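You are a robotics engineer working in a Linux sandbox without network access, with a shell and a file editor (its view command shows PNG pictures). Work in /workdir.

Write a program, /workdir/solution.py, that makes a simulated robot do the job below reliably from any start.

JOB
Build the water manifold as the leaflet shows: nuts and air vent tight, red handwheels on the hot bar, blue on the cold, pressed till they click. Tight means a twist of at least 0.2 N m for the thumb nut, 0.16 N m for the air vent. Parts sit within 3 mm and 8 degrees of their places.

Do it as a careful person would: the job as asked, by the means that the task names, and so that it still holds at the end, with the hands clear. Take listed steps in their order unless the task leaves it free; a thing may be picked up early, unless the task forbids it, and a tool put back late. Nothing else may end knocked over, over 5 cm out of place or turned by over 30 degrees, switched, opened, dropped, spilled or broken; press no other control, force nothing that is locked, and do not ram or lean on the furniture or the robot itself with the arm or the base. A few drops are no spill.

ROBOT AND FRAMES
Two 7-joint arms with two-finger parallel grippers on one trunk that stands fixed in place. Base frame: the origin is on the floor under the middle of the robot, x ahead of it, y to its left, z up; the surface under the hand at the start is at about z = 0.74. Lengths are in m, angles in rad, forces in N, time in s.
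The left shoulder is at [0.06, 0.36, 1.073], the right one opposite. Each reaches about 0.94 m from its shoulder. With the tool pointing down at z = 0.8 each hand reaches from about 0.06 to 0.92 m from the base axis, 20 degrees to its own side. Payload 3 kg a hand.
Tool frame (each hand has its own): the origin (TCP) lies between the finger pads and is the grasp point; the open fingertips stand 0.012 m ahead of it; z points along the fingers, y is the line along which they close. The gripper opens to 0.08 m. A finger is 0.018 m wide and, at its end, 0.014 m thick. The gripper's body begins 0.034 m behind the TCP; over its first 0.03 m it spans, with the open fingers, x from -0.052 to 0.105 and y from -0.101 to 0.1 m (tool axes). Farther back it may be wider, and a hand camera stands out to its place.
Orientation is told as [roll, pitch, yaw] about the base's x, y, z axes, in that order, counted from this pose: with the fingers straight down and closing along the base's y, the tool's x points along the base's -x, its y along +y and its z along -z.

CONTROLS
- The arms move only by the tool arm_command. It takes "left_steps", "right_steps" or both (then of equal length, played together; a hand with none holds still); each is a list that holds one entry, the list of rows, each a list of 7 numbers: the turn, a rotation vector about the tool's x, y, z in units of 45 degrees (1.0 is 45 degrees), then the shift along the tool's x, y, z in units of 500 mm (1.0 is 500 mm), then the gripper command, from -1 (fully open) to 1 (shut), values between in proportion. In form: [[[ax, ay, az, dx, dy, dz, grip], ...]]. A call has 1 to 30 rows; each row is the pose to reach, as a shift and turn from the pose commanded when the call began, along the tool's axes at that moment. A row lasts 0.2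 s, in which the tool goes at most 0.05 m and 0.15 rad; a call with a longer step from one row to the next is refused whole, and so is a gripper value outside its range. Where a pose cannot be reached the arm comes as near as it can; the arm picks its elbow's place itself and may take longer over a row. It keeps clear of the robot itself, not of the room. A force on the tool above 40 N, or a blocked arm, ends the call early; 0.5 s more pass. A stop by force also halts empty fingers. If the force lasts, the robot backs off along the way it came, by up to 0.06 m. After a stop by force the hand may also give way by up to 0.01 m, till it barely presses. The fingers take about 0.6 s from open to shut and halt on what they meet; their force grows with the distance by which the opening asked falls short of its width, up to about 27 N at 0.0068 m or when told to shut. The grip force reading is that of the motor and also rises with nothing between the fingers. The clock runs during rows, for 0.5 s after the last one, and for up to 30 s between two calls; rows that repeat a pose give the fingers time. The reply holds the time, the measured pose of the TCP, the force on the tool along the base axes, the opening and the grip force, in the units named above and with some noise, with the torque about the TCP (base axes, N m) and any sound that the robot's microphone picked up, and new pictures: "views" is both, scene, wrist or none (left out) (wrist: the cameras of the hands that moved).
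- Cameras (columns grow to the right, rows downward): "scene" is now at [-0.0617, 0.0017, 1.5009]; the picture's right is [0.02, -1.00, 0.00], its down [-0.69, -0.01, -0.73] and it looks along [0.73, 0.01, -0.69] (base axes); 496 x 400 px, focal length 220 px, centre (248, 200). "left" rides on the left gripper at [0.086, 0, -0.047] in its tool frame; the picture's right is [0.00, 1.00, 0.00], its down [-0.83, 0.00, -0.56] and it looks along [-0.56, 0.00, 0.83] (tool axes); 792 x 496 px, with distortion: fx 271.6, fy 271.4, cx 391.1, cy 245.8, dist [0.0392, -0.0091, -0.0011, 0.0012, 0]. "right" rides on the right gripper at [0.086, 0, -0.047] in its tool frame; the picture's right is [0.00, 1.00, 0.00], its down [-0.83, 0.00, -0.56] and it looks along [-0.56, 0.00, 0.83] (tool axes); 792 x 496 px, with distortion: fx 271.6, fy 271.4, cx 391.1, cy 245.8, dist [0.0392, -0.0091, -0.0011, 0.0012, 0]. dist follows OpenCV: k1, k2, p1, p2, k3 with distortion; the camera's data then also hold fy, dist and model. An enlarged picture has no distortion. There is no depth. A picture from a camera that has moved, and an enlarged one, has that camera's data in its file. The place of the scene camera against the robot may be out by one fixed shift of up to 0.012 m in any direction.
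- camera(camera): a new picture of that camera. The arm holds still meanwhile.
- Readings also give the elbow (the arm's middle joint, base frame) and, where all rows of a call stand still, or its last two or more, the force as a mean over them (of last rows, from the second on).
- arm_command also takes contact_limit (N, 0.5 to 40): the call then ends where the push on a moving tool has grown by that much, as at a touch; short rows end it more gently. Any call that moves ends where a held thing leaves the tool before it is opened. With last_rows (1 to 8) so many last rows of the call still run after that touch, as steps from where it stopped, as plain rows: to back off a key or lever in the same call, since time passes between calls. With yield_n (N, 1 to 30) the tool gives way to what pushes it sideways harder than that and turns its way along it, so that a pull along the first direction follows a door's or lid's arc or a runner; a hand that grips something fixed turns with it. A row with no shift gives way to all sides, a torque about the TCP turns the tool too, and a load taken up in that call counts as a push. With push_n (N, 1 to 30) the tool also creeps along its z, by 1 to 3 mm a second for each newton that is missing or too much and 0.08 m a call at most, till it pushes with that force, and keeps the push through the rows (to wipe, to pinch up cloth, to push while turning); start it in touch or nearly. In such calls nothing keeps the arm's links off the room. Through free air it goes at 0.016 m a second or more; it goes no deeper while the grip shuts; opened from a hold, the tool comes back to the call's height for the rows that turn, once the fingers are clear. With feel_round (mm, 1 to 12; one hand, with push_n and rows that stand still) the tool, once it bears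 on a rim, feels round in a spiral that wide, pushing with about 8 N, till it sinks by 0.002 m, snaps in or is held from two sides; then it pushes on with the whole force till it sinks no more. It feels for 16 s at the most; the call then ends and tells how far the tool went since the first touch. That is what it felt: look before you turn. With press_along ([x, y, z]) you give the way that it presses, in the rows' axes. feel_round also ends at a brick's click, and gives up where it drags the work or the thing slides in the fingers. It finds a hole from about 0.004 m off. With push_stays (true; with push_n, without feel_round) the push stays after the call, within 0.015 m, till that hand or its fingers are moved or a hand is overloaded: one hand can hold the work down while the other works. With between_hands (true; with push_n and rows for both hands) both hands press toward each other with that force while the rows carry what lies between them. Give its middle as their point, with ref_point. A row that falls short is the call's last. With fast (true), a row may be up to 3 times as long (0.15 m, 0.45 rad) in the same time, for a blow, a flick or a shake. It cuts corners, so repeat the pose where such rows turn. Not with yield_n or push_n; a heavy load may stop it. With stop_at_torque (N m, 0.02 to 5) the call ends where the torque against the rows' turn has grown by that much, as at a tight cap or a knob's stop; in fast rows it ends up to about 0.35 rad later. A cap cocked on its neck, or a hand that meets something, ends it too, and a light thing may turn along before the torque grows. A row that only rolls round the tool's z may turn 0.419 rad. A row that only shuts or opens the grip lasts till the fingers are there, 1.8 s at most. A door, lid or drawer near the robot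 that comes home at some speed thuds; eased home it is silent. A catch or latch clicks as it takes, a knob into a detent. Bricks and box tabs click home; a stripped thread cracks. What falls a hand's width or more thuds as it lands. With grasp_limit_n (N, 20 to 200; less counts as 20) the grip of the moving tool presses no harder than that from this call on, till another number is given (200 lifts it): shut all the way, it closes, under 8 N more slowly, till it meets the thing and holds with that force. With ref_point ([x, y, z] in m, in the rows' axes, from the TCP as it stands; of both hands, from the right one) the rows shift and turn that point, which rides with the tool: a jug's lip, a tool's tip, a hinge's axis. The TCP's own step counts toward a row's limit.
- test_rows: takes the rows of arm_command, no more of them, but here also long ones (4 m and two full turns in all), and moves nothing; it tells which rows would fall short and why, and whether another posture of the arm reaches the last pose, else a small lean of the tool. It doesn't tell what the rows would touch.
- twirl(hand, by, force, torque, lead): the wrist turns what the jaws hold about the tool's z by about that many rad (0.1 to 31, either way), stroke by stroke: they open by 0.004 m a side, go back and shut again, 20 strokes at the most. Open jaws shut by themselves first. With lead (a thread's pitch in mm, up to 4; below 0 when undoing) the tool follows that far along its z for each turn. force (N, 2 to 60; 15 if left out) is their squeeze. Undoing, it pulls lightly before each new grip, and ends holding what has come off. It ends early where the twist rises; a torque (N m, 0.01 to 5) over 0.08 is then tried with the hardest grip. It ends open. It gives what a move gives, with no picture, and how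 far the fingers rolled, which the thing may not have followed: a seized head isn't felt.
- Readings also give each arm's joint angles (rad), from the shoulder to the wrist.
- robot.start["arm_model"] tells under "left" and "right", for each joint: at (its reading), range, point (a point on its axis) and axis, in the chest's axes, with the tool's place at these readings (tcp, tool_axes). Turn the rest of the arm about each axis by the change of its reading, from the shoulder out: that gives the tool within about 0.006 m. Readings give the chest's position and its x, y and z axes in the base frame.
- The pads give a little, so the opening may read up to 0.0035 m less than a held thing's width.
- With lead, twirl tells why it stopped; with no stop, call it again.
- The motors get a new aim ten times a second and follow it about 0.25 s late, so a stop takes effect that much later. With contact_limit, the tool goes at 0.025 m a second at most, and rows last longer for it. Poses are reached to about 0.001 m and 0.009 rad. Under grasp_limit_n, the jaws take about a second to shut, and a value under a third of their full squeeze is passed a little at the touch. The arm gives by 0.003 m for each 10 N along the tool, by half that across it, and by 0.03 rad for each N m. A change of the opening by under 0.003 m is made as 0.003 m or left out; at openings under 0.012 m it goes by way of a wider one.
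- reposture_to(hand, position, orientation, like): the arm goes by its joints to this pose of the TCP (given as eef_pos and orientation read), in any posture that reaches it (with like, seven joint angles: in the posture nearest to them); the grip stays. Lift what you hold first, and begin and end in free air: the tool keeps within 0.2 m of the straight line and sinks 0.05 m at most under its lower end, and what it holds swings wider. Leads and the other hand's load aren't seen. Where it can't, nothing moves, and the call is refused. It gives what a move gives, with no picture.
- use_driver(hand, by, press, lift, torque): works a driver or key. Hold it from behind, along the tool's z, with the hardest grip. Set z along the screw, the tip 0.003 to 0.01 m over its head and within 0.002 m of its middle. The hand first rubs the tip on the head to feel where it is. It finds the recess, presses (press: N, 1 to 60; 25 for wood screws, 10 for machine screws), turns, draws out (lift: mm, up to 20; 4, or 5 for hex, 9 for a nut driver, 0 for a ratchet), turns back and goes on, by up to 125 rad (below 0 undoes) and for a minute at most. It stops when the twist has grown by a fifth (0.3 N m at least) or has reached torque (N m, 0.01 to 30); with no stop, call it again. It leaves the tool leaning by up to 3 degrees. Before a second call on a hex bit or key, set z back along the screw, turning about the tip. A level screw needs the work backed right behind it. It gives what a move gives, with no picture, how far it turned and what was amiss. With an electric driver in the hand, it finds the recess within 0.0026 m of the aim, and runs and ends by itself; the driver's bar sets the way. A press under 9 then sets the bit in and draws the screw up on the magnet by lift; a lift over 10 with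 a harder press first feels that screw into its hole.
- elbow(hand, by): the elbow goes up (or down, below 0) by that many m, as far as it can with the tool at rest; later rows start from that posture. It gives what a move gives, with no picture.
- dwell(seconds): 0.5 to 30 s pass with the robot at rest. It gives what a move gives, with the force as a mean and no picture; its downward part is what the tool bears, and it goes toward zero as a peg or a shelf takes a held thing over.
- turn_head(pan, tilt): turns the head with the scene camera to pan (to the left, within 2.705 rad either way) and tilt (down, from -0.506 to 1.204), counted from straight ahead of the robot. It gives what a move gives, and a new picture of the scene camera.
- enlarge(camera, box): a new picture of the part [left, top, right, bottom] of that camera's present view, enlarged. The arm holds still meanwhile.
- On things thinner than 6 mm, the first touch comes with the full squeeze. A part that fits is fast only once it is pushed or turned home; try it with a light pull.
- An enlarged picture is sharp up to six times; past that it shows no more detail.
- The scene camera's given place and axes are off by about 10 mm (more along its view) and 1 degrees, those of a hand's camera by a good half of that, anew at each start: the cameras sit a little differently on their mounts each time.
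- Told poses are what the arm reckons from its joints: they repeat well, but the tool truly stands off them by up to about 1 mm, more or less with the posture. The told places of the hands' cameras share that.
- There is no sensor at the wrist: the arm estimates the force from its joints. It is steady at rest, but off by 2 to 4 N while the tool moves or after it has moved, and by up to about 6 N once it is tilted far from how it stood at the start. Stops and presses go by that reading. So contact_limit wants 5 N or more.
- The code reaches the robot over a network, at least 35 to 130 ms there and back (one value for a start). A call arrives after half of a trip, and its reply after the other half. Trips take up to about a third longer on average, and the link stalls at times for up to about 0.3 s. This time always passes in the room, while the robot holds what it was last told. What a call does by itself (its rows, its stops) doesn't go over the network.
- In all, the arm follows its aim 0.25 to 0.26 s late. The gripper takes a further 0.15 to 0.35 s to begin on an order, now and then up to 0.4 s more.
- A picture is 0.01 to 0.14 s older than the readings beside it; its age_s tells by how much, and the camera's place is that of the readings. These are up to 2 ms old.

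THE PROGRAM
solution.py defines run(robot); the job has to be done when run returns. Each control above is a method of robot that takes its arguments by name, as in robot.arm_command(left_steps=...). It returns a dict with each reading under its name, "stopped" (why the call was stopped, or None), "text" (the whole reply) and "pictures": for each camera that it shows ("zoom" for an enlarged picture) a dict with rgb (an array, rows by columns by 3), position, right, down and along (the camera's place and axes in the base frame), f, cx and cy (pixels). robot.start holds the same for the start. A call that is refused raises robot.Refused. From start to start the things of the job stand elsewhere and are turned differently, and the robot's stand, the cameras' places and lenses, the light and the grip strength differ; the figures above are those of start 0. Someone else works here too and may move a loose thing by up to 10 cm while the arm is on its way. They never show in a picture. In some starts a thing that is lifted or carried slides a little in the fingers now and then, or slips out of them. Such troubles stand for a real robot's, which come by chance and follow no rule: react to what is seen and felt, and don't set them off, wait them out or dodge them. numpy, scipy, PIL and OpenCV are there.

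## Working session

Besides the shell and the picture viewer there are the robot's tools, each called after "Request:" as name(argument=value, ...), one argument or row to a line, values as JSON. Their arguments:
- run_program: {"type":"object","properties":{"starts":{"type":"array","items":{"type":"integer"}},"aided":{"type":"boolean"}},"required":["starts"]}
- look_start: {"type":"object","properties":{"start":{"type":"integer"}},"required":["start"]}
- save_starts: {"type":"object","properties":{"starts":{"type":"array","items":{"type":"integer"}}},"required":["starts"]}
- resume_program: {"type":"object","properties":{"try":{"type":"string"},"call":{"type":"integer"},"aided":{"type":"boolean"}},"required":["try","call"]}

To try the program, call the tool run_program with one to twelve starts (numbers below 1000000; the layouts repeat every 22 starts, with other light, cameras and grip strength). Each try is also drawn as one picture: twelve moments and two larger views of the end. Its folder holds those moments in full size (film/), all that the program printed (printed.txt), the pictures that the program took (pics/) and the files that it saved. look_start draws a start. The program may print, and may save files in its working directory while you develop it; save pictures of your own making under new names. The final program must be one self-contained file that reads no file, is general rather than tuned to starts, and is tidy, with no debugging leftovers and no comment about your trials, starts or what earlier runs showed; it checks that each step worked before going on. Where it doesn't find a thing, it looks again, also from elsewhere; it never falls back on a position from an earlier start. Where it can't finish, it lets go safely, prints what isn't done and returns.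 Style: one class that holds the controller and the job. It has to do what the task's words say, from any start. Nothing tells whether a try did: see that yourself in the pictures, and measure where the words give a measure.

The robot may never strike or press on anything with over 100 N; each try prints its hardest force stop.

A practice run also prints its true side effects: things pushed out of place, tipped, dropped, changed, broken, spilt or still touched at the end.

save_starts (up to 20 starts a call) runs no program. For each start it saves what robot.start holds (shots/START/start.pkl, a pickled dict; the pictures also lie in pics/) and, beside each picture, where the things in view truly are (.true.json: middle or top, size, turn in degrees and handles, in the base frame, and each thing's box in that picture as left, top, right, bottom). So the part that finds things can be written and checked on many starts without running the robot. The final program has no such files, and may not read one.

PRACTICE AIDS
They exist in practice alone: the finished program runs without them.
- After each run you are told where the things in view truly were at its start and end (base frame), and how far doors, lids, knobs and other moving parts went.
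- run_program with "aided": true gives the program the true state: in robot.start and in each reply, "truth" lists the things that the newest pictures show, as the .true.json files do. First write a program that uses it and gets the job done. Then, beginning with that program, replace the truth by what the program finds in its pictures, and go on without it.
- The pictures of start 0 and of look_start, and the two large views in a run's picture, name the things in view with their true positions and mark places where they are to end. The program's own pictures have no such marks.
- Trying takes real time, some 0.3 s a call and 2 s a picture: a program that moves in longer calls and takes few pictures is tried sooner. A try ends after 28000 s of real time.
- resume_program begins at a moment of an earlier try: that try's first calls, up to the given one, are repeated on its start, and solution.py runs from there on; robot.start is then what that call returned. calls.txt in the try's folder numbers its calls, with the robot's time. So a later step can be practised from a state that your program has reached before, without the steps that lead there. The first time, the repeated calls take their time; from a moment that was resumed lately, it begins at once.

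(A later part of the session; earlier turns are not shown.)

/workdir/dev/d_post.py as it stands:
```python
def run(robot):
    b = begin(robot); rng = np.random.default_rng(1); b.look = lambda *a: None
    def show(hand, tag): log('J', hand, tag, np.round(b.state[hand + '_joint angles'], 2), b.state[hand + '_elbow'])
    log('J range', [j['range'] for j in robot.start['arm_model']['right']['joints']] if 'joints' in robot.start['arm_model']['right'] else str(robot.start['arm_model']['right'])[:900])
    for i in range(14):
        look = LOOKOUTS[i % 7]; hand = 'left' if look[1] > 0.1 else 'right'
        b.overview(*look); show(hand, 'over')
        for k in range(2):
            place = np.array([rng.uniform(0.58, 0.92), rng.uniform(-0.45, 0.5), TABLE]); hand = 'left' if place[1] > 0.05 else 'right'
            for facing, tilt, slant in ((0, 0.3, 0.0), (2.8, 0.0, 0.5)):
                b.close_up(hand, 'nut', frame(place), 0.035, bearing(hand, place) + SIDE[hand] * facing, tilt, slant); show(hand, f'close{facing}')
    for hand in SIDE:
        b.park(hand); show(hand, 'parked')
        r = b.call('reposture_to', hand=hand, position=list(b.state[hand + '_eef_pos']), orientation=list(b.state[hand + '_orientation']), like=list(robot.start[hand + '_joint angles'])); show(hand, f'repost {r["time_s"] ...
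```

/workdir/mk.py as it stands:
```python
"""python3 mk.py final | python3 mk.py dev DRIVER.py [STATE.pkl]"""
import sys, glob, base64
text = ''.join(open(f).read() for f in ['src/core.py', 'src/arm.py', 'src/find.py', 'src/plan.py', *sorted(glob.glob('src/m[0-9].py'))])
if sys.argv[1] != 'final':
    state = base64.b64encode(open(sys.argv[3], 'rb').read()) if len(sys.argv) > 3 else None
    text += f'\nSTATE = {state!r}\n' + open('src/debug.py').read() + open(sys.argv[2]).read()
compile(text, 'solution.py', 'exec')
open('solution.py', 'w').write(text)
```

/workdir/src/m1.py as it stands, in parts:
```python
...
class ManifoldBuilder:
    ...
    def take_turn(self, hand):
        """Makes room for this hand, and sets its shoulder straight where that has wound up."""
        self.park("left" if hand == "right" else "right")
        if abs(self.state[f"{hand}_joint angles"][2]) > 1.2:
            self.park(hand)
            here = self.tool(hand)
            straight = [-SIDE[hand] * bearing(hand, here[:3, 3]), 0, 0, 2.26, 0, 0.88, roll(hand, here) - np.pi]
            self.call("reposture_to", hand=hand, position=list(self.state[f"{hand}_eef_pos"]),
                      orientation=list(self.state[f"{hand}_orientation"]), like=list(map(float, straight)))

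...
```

```bash
cd /workdir && grep -c "out of reach" runs/039*/log.txt; grep -c reposture runs/039*/log.txt; for s in 128 125; do echo == $s; grep -E "^\[[0-9]+\] (arm_command|reposture_to) left" runs/039_start$s/log.txt | sed -E 's/^(\[[0-9]+\]) (a|r)[a-z_]* left .*pos (\[[^]]*\]).* J (\[[^]]*\]).*/\1 \2 \3 \4/' | awk '{n=substr($1,2)+0; if (n<=20 || (n>=40 && n<=100)) print}' | head -42; done
```

```text
runs/039_start125/log.txt:0
runs/039_start128/log.txt:0
runs/039_start125/log.txt:1
runs/039_start128/log.txt:1
== 128
[2] a [0.6928 0.0602 0.9899] [0.31, 0.55, 0.17, 1.51, -0.1, 1.09, 0.5]
[4] a [0.7261 0.07   0.9117] [0.4, 0.72, 0.01, 1.42, -0.0, 1.0, 1.27]
[6] a [0.6544 0.0638 0.9238] [0.4, 0.42, 0.07, 1.97, -0.32, 0.5, 0.68]
[8] a [0.7656 0.0599 0.9014] [0.31, 0.9, 0.15, 1.14, -0.13, 1.1, 0.41]
[10] a [0.7269 0.0535 0.9112] [0.22, 0.77, 0.29, 1.37, -0.23, 1.04, -0.29]
[12] a [0.7201 0.0493 0.9444] [0.13, 0.74, 0.42, 1.38, -0.31, 1.09, -0.95]
[14] a [0.6885 0.0354 0.93  ] [0.03, 0.72, 0.57, 1.51, -0.43, 1.04, -1.73]
[16] a [0.6385 0.0619 0.9005] [-0.16, 0.61, 0.7, 1.86, -0.61, 0.8, -2.28]
[18] a [0.6671 0.0611 0.9696] [-0.07, 0.42, 0.57, 1.96, -0.93, 0.52, -1.98]
[20] a [0.6516 0.0901 0.9003] [-0.21, 0.53, 0.57, 2.07, -1.06, 0.22, -2.32]
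[43] a [0.7344 0.162  0.9004] [-0.25, 0.79, 0.69, 1.53, -0.56, 1.02, -0.98]
[44] a [0.7348 0.1617 0.8182] [-0.2, 0.92, 0.61, 1.52, -0.61, 0.9, -0.96]
[45] a [0.6924 0.1634 0.8202] [-0.25, 0.8, 0.62, 1.73, -0.62, 0.8, -0.9]
[46] a [0.6968 0.1619 0.8176] [-0.24, 0.82, 0.62, 1.7, -0.62, 0.82, -0.91]
[47] a [0.6964 0.1621 0.9005] [-0.31, 0.69, 0.72, 1.72, -0.55, 0.94, -0.95]
[48] a [0.5599 0.5001 1.0009] [-1.04, 0.0, 0.77, 2.26, 0.0, 0.88, -1.84]
[54] a [0.6888 0.3703 1.0334] [-0.94, 0.21, 0.94, 2.14, -0.32, 0.5, -2.93]
[56] a [0.5599 0.5    1.0002] [-1.17, -0.0, 0.9, 2.27, 0.0, 0.87, -3.12]
[62] a [0.6193 0.2598 1.0325] [-1.06, -0.12, 1.25, 2.35, 0.08, 0.44, -3.0]
[64] a [0.5595 0.501  0.9999] [-1.19, 0.0, 0.92, 2.26, 0.0, 0.88, -3.11]
[65] r [0.5598 0.5007 1.    ] [-1.19, 0.0, 0.92, 2.26, 0.0, 0.88, -3.11]
[66] a [0.7507 0.0414 0.8459] [0.09, 1.03, 0.55, 1.18, -0.53, 1.07, -0.94]
[68] a [0.8201 0.2855 0.9292] [-0.07, 0.87, 0.27, 1.14, -0.22, 1.16, 0.19]
[70] a [0.8315 0.2937 0.7974] [-0.06, 1.12, 0.26, 1.03, -0.28, 1.02, 0.18]
[72] a [0.8316 0.2939 0.7613] [-0.06, 1.19, 0.25, 0.99, -0.27, 0.99, 0.18]
[73] a [0.8315 0.2939 0.7614] [-0.06, 1.19, 0.25, 0.99, -0.28, 0.99, 0.18]
[75] a [0.8315 0.2942 0.7799] [-0.06, 1.15, 0.25, 1.02, -0.27, 1.0, 0.18]
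[76] a [0.7577 0.0774 0.8156] [0.03, 1.05, 0.53, 1.22, -0.55, 1.01, -0.96]
[77] a [0.7519 0.0408 0.8116] [0.1, 1.09, 0.52, 1.15, -0.55, 1.03, -0.93]
[79] a [0.7509 0.0417 0.8085] [0.1, 1.09, 0.52, 1.15, -0.55, 1.03, -0.93]
[80] a [0.7511 0.0414 0.7854] [0.12, 1.14, 0.51, 1.13, -0.55, 1.01, -0.93]
[81] a [0.7511 0.0416 0.7854] [0.12, 1.14, 0.51, 1.13, -0.55, 1.0, -0.93]
[82] a [0.7511 0.0416 0.7854] [0.12, 1.14, 0.51, 1.13, -0.55, 1.01, -0.93]
[83] a [0.7506 0.0418 0.9004] [0.09, 0.95, 0.55, 1.17, -0.49, 1.15, -0.95]
[84] a [0.5589 0.5001 0.9982] [-0.85, 0.0, 0.57, 2.26, 0.0, 0.88, -1.88]
== 125
[2] a [0.6925 0.0599 0.9901] [0.3, 0.55, 0.18, 1.51, -0.1, 1.09, 0.5]
[4] a [0.716  0.0818 0.9122] [0.39, 0.67, 0.01, 1.5, -0.01, 0.97, 1.26]
[6] a [0.6449 0.0754 0.9232] [0.38, 0.39, 0.07, 2.03, -0.32, 0.46, 0.69]
[8] a [0.755  0.0719 0.9007] [0.29, 0.84, 0.15, 1.24, -0.13, 1.07, 0.42]
[10] a [0.7169 0.0657 0.9118] [0.19, 0.72, 0.3, 1.46, -0.23, 1.0, -0.3]
[12] a [0.7098 0.0616 0.9443] [0.1, 0.69, 0.43, 1.46, -0.31, 1.06, -0.94]
[14] a [0.6783 0.0481 0.9307] [-0.01, 0.67, 0.59, 1.59, -0.42, 1.01, -1.74]
[16] a [0.6288 0.0727 0.8999] [-0.2, 0.58, 0.72, 1.92, -0.61, 0.78, -2.27]
[18] a [0.6557 0.0739 0.9694] [-0.12, 0.38, 0.59, 2.03, -0.94, 0.48, -1.97]
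[20] a [0.6416 0.1021 0.9005] [-0.23, 0.5, 0.56, 2.12, -1.1, 0.19, -2.29]
[43] a [0.6919 0.1765 0.8993] [-0.34, 0.67, 0.72, 1.76, -0.54, 0.92, -0.96]
[44] a [0.6924 0.1775 0.8184] [-0.29, 0.81, 0.64, 1.74, -0.64, 0.8, -0.91]
[45] a [0.6893 0.176  0.8177] [-0.29, 0.81, 0.64, 1.75, -0.64, 0.81, -0.91]
[46] a [0.6949 0.176  0.8176] [-0.28, 0.82, 0.64, 1.72, -0.63, 0.82, -0.92]
[47] a [0.6965 0.176  0.9008] [-0.33, 0.68, 0.72, 1.73, -0.53, 0.94, -0.97]
[48] a [0.5596 0.4994 1.0011] [-1.08, 0.0, 0.81, 2.26, -0.0, 0.88, -1.84]
[54] a [0.6892 0.3703 1.0333] [-0.98, 0.23, 0.98, 2.14, -0.37, 0.49, -2.91]
[56] a [0.5593 0.4998 0.9999] [-1.25, 0.01, 0.98, 2.26, -0.0, 0.88, -3.11]
[77] a [0.6188 0.2603 1.0332] [-1.08, -0.13, 1.27, 2.36, 0.11, 0.43, -3.02]
[79] a [0.56   0.5003 1.001 ] [-1.21, 0.0, 0.94, 2.26, -0.01, 0.87, -3.11]
[80] r [0.56   0.5001 1.001 ] [-1.21, 0.0, 0.94, 2.26, -0.01, 0.87, -3.11]
[81] a [0.7473 0.054  0.8457] [0.07, 1.0, 0.53, 1.23, -0.52, 1.05, -0.82]
[83] a [0.7236 0.3016 0.9298] [-0.21, 0.53, 0.34, 1.73, -0.21, 0.91, 0.18]
[85] a [0.7346 0.3079 0.797 ] [-0.18, 0.79, 0.28, 1.67, -0.31, 0.73, 0.23]
[87] a [0.7348 0.3092 0.7615] [-0.17, 0.87, 0.27, 1.64, -0.32, 0.68, 0.22]
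[88] a [0.7347 0.309  0.7617] [-0.17, 0.87, 0.27, 1.64, -0.32, 0.68, 0.22]
[90] a [0.7351 0.3093 0.7795] [-0.18, 0.83, 0.28, 1.66, -0.31, 0.7, 0.22]
[91] a [0.7474 0.0533 0.8157] [0.07, 1.06, 0.54, 1.22, -0.55, 1.01, -0.81]
[92] a [0.7474 0.0533 0.8156] [0.07, 1.06, 0.54, 1.22, -0.55, 1.01, -0.81]
[93] a [0.7473 0.0532 0.8156] [0.07, 1.06, 0.54, 1.22, -0.55, 1.01, -0.81]
[94] a [0.7471 0.0538 0.9008] [0.04, 0.92, 0.57, 1.23, -0.5, 1.13, -0.83]
[95] a [0.5593 0.5002 0.9991] [-0.87, 0.0, 0.59, 2.26, -0.0, 0.88, -1.74]
```

```bash
cd /workdir && sed -i 's/if abs(self.state\[f"{hand}_joint angles"\]\[2\]) > 1.2:/if not -1.2 < self.state[f"{hand}_joint angles"][2] < 1.8:/' src/m1.py && grep -n "joint angles" src/m1.py && sed -i 's/range(14)/range(28)/; /for hand in SIDE:/,$d' dev/d_post.py && python3 mk.py dev dev/d_post.py
```

```text
136:        if not -1.2 < self.state[f"{hand}_joint angles"][2] < 1.8:
```

Request:
run_program(
  starts=[5],
  aided=true,
)

```text
start 5: the program ran to its end; ended at 874 s after 268 calls; force stops 0; side effects: none; picture: runs/040_start5/film.png
truly, at the start (base frame, m): manifold mounting board middle [0.72, 0.061, 0.782], turned -87.0 degrees; hot manifold bar middle [0.772, 0.297, 0.763], turned 2.0 degrees; valve insert middle [0.84, 0.5, 0.763], turned -117.0 degrees; valve insert middle [0.817, 0.455, 0.763], turned -117.0 degrees; valve insert middle [0.794, 0.411, 0.763], turned -117.0 degrees; cold manifold bar middle [0.73, -0.167, 0.763], turned -4.0 degrees; valve insert middle [0.884, 0.477, 0.763], turned -117.0 degrees; valve insert middle [0.861, 0.432, 0.763], turned -117.0 degrees; valve insert middle [0.838, 0.388, 0.763], turned -117.0 degrees; clamp bar middle [0.711, 0.422, 0.749],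 turned 4.0 degrees; clamp bar middle [0.65, 0.443, 0.749], turned -1.0 degrees; red handwheel middle [0.918, -0.276, 0.748], turned -62.0 degrees; red handwheel middle [0.718, -0.311, 0.748], turned -66.0 degrees; red handwheel middle [0.908, -0.343, 0.748], turned -109.0 degrees; blue handwheel middle [0.787, -0.24, 0.748], turned -91.0 degrees; blue handwheel middle [0.845, -0.312, 0.748], turned -83.0 degrees
truly, at the end (base frame, m): manifold mounting board middle [0.72, 0.061, 0.782], turned -87.0 degrees; hot manifold bar middle [0.772, 0.297, 0.763], turned 2.0 degrees; valve insert middle [0.84, 0.5, 0.763], turned -117.0 degrees; valve insert middle [0.817, 0.455, 0.763], turned -117.0 degrees; cold manifold bar middle [0.73, -0.167, 0.763], turned -4.0 degrees; valve insert middle [0.884, 0.477, 0.763], turned -117.0 degrees; clamp bar middle [0.711, 0.422, 0.749], turned 4.0 degrees; clamp bar middle [0.65, 0.443, 0.749], turned -1.0 degrees; red handwheel middle [0.918, -0.276, 0.748], turned -62.0 degrees; red handwheel middle [0.718, -0.311, 0.748], turned -66.0 degrees; red handwheel middle [0.908, -0.343, 0.748], turned -109.0 degrees; blue handwheel middle [0.787, -0.24, 0.748], turned -91.0 degrees; blue handwheel middle [0.845, -0.312, 0.748], turned -83.0 degrees; blue handwheel middle [0.773, -0.419, 0.748], turned -63.0 degrees; thumb nut middle [0.695, -0.246, 0.747], turned -93.0 degrees; thumb nut middle [0.658, -0.357, 0.747], turned -105.0 degrees
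```

```bash
cd /workdir && grep -c "out of reach" runs/040*/log.txt; grep -E "^\[[0-9]+\] (arm_command|reposture_to)" runs/040_start5/log.txt | sed -E 's/^(\[[0-9]+\]) (a|r)[a-z_]* (left|right) .*pos (\[[^]]*\]).* J (\[[^]]*\]).*/\1 \2 \3 \4 \5/' | grep -B1 -A1 " r " | head -50; grep "out of reach" runs/040*/log.txt | sed -E 's/ w 0.* J / J /; s/ T \[[^]]*\]//' | cut -c1-260 | head
```

```text
0
[46] a left [0.7391 0.501  1.0326] [0.28, 0.36, -0.53, 1.87, 0.45, 0.61, -3.66]
[47] r right [ 0.5582 -0.4996  1.0001] [0.07, -0.0, -0.34, 2.26, 0.0, 0.88, -0.88]
[48] a right [ 0.769  -0.1997  0.9009] [0.1, 0.62, 0.13, 1.73, -0.16, 0.5, -3.04]
--
[58] a right [ 0.5588 -0.4993  0.9999] [0.14, 0.0, -0.41, 2.26, 0.0, 0.88, -3.11]
[59] r left [0.5592 0.5003 0.999 ] [0.03, -0.0, -0.3, 2.27, 0.0, 0.87, -0.44]
[60] a left [0.8085 0.2758 0.9106] [-0.01, 0.69, 0.15, 1.56, -0.13, 0.63, -2.76]
--
[89] a right [ 0.5606 -0.5008  0.9996] [0.46, 0.01, -0.74, 2.26, 0.01, 0.88, -3.12]
[90] r left [0.5603 0.5003 0.9987] [-0.1, 0.01, -0.17, 2.26, 0.01, 0.88, -0.55]
[91] a left [0.5383 0.157  0.9164] [0.25, 0.1, 0.15, 2.49, 0.04, 0.31, -2.72]
--
[104] a left [0.559  0.4997 0.9995] [1.28, 0.18, -1.57, 2.26, 0.23, 0.9, -0.78]
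[105] r right [ 0.5601 -0.5     1.0003] [-0.07, 0.0, -0.2, 2.26, -0.0, 0.88, -0.57]
[106] a right [ 0.7036 -0.2398  0.9077] [-0.04, 0.44, 0.22, 2.02, -0.18, 0.42, -2.81]
--
[114] a right [ 0.559  -0.4995  1.0009] [0.3, -0.0, -0.57, 2.27, -0.0, 0.88, -1.07]
[115] r left [0.5595 0.4997 0.9999] [0.1, 0.0, -0.37, 2.26, 0.01, 0.88, -0.62]
[116] a left [0.6816 0.2845 0.904 ] [0.08, 0.36, 0.04, 2.14, -0.03, 0.34, -3.02]
--
[153] a right [ 0.56   -0.4993  0.9993] [1.25, 0.14, -1.54, 2.26, 0.18, 0.89, -0.61]
[154] r left [0.5594 0.4997 0.9991] [-0.03, 0.0, -0.24, 2.26, 0.0, 0.88, -0.61]
[155] a left [0.7258 0.256  0.9033] [-0.04, 0.49, 0.2, 1.96, -0.2, 0.42, -2.9]
--
[159] a left [0.5592 0.4996 0.9993] [0.27, 0.0, -0.55, 2.26, 0.0, 0.88, -0.79]
[160] r right [ 0.5599 -0.5001  0.9994] [0.08, 0.0, -0.35, 2.26, 0.0, 0.88, -0.48]
[161] a right [0.6539 0.0389 1.0308] [0.5, 0.41, 0.14, 1.71, -0.42, 0.75, -2.14]
--
[187] a right [ 0.5601 -0.5018  0.9995] [1.16, 0.05, -1.44, 2.26, 0.06, 0.89, -0.56]
[188] r left [0.5607 0.4979 0.999 ] [-0.03, 0.0, -0.24, 2.27, 0.0, 0.87, -0.48]
[189] a left [0.7322 0.5004 1.0321] [-0.24, 0.3, 0.03, 1.9, 0.13, 0.58, -3.33]
--
[198] a left [0.5603 0.5005 0.9985] [0.47, 0.01, -0.75, 2.26, 0.0, 0.87, -0.58]
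[199] r right [ 0.5613 -0.5     1.0004] [0.42, 0.01, -0.69, 2.25, 0.01, 0.89, -0.52]
[200] a right [ 0.732  -0.4235  1.0321] [0.23, 0.27, -0.34, 1.96, 0.24, 0.55, -3.29]
--
[212] a left [0.5606 0.5008 0.9994] [0.27, 0.0, -0.55, 2.26, 0.01, 0.88, -3.13]
[213] r right [ 0.5601 -0.4999  0.9991] [0.72, 0.01, -0.99, 2.26, 0.01, 0.88, -0.76]
[214] a right [ 0.795  -0.3882  0.9002] [0.2, 0.66, -0.27, 1.68, 0.29, 0.53, -3.32]
--
[244] a left [0.5602 0.5004 1.0008] [0.68, 0.0, -0.96, 2.26, 0.01, 0.88, -0.8]
[245] r right [ 0.5612 -0.5004  0.9998] [0.18, 0.01, -0.45, 2.25, 0.01, 0.88, -1.09]
[246] a right [ 0.6193 -0.1696  1.0319] [0.48, 0.03, -0.15, 2.26, -0.29, 0.48, -2.57]
```

```bash
cd /workdir && python3 mk.py final && awk 'length>120{print FNR}' solution.py; grep -n -i "pickle\|open(\|log(\|truth\|imwrite\|debug\|trial run\|start [0-9]" solution.py; grep -n "#" solution.py | grep -v -- "------" ; rm -rf dev/src_v3g; cp -r src dev/src_v3g; cp solution.py dev/final_a.py
```

```text
207:    red, green, blue = np.log(rgb.astype(np.float32) + 14).transpose(2, 0, 1)
125:# The gripper's body, cable box and camera, in the tool frame.
460:TABLE, FRONT = 0.74, 0.55  # the height of the table's top and the place of its near edge
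468:# What a thing shows from above: its edges, its colour and spots that have it, the turns to try.
490:# Shifts and turns that leave a long part looking much the same.
716:    for halves in itertools.combinations_with_replacement(patches, 2):  # the lettering may cut a label in two
788:BOARD_X = 0.70  # how far out both hands work with ease
858:# For each kind of part, the grips in which it can be fitted, and further ones that only serve to move or turn it.
869:# A part that is being turned over may be let go with a lean from which it rights itself.
1030:# The places over which a hand's camera looks down on the table.
1032:# How far over its seat a part meets what takes it, and how far over it rests once it has entered (mm).
1035:# The pitch (mm) of a part's thread, and the twist to tighten it with (N m).
1037:# The height on a part of the face on which the fingertips press or feel (mm).
1384:        # Along the line of sight the camera judges poorly, so a small shift is taken for a slide downward.
1413:        for share in (0.5, 0.5) if back[2] > 10 * MM else (1,):  # a large change of force at once would stop the arm
1606:        if job is TASKS[0]:  # its nipple may be in the way of the hand that takes the cold bar
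1635:        if not self.holds(leg):  # it hangs by its upper end
```

Request:
run_program(
  starts=[137],
)

```text
start 137: the program ran to its end; ended at 1548 s after 659 calls; force stops 0; side effects: none; picture: runs/041_start137/film.png
truly, at the start (base frame, m): manifold mounting board middle [0.72, 0.061, 0.782], turned -87.0 degrees; hot manifold bar middle [0.772, 0.297, 0.763], turned 2.0 degrees; valve insert middle [0.84, 0.5, 0.763], turned -117.0 degrees; valve insert middle [0.817, 0.455, 0.763], turned -117.0 degrees; valve insert middle [0.794, 0.411, 0.763], turned -117.0 degrees; cold manifold bar middle [0.73, -0.167, 0.763], turned -4.0 degrees; valve insert middle [0.884, 0.477, 0.763], turned -117.0 degrees; valve insert middle [0.861, 0.432, 0.763], turned -117.0 degrees; valve insert middle [0.838, 0.388, 0.763], turned -117.0 degrees; clamp bar middle [0.711, 0.422, 0.749], turned 4.0 degrees; clamp bar middle [0.65, 0.443, 0.749], turned -1.0 degrees; red handwheel middle [0.918, -0.276, 0.748], turned -62.0 degrees; red handwheel middle [0.718, -0.311, 0.748], turned -66.0 degrees; red handwheel middle [0.908, -0.343, 0.748], turned -109.0 degrees; blue handwheel middle [0.787, -0.24, 0.748], turned -91.0 degrees; blue handwheel middle [0.845, -0.312, 0.748], turned -83.0 degrees
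truly, at the end (base frame, m): manifold mounting board middle [0.704, 0.06, 0.782], turned -89.0 degrees; hot manifold bar middle [0.743, 0.061, 0.787], turned -89.0 degrees; valve insert middle [0.653, 0.135, 0.817], turned -147.0 degrees; valve insert middle [0.753, 0.078, 0.817], turned -134.0 degrees; valve insert middle [0.751, 0.137, 0.817], turned -135.0 degrees; cold manifold bar middle [0.644, 0.059, 0.787], turned -89.0 degrees; valve insert middle [0.654, 0.015, 0.817], turned -149.0 degrees; valve insert middle [0.653, 0.076, 0.817], turned -149.0 degrees; valve insert middle [0.754, 0.018, 0.817], turned -149.0 degrees; clamp bar middle [0.706, -0.028, 0.797], turned -89.0 degrees; clamp bar middle [0.702, 0.18, 0.797], turned -89.0 degrees; red handwheel middle [0.754, 0.017, 0.836], turned -32.0 degrees; red handwheel middle [0.752, 0.137, 0.836], turned -35.0 degrees; red handwheel middle [0.753, 0.077, 0.836], turned -63.0 degrees; blue handwheel middle [0.654, 0.075, 0.836], turned -44.0 degrees; blue handwheel middle [0.655, 0.015, 0.836], turned -37.0 degrees
Trouble: the cold bar is not where it was.
The manifold is built.
```

```bash
cd /workdir && cmp solution.py dev/final_a.py; ls runs | tail -3; ls runs/041_start137 runs/041_start137/film; ls runs/041_start137/pics | tail -3; tail -3 runs/041_start137/calls.txt
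```

```text
039_start128
040_start5
041_start137
runs/041_start137:
calls.txt
film
film.png
pics
printed.txt
solution.py

runs/041_start137/film:
00_0s.png
01_40s.png
02_67s.png
03_107s.png
04_198s.png
05_256s.png
06_358s.png
07_533s.png
08_859s.png
09_1224s.png
10_1360s.png
11_1548s.png
699_zoom.png
703_zoom.json
703_zoom.png
657 1542.5 s arm_command
658 1544.1 s arm_command
659 1547.8 s arm_command
```

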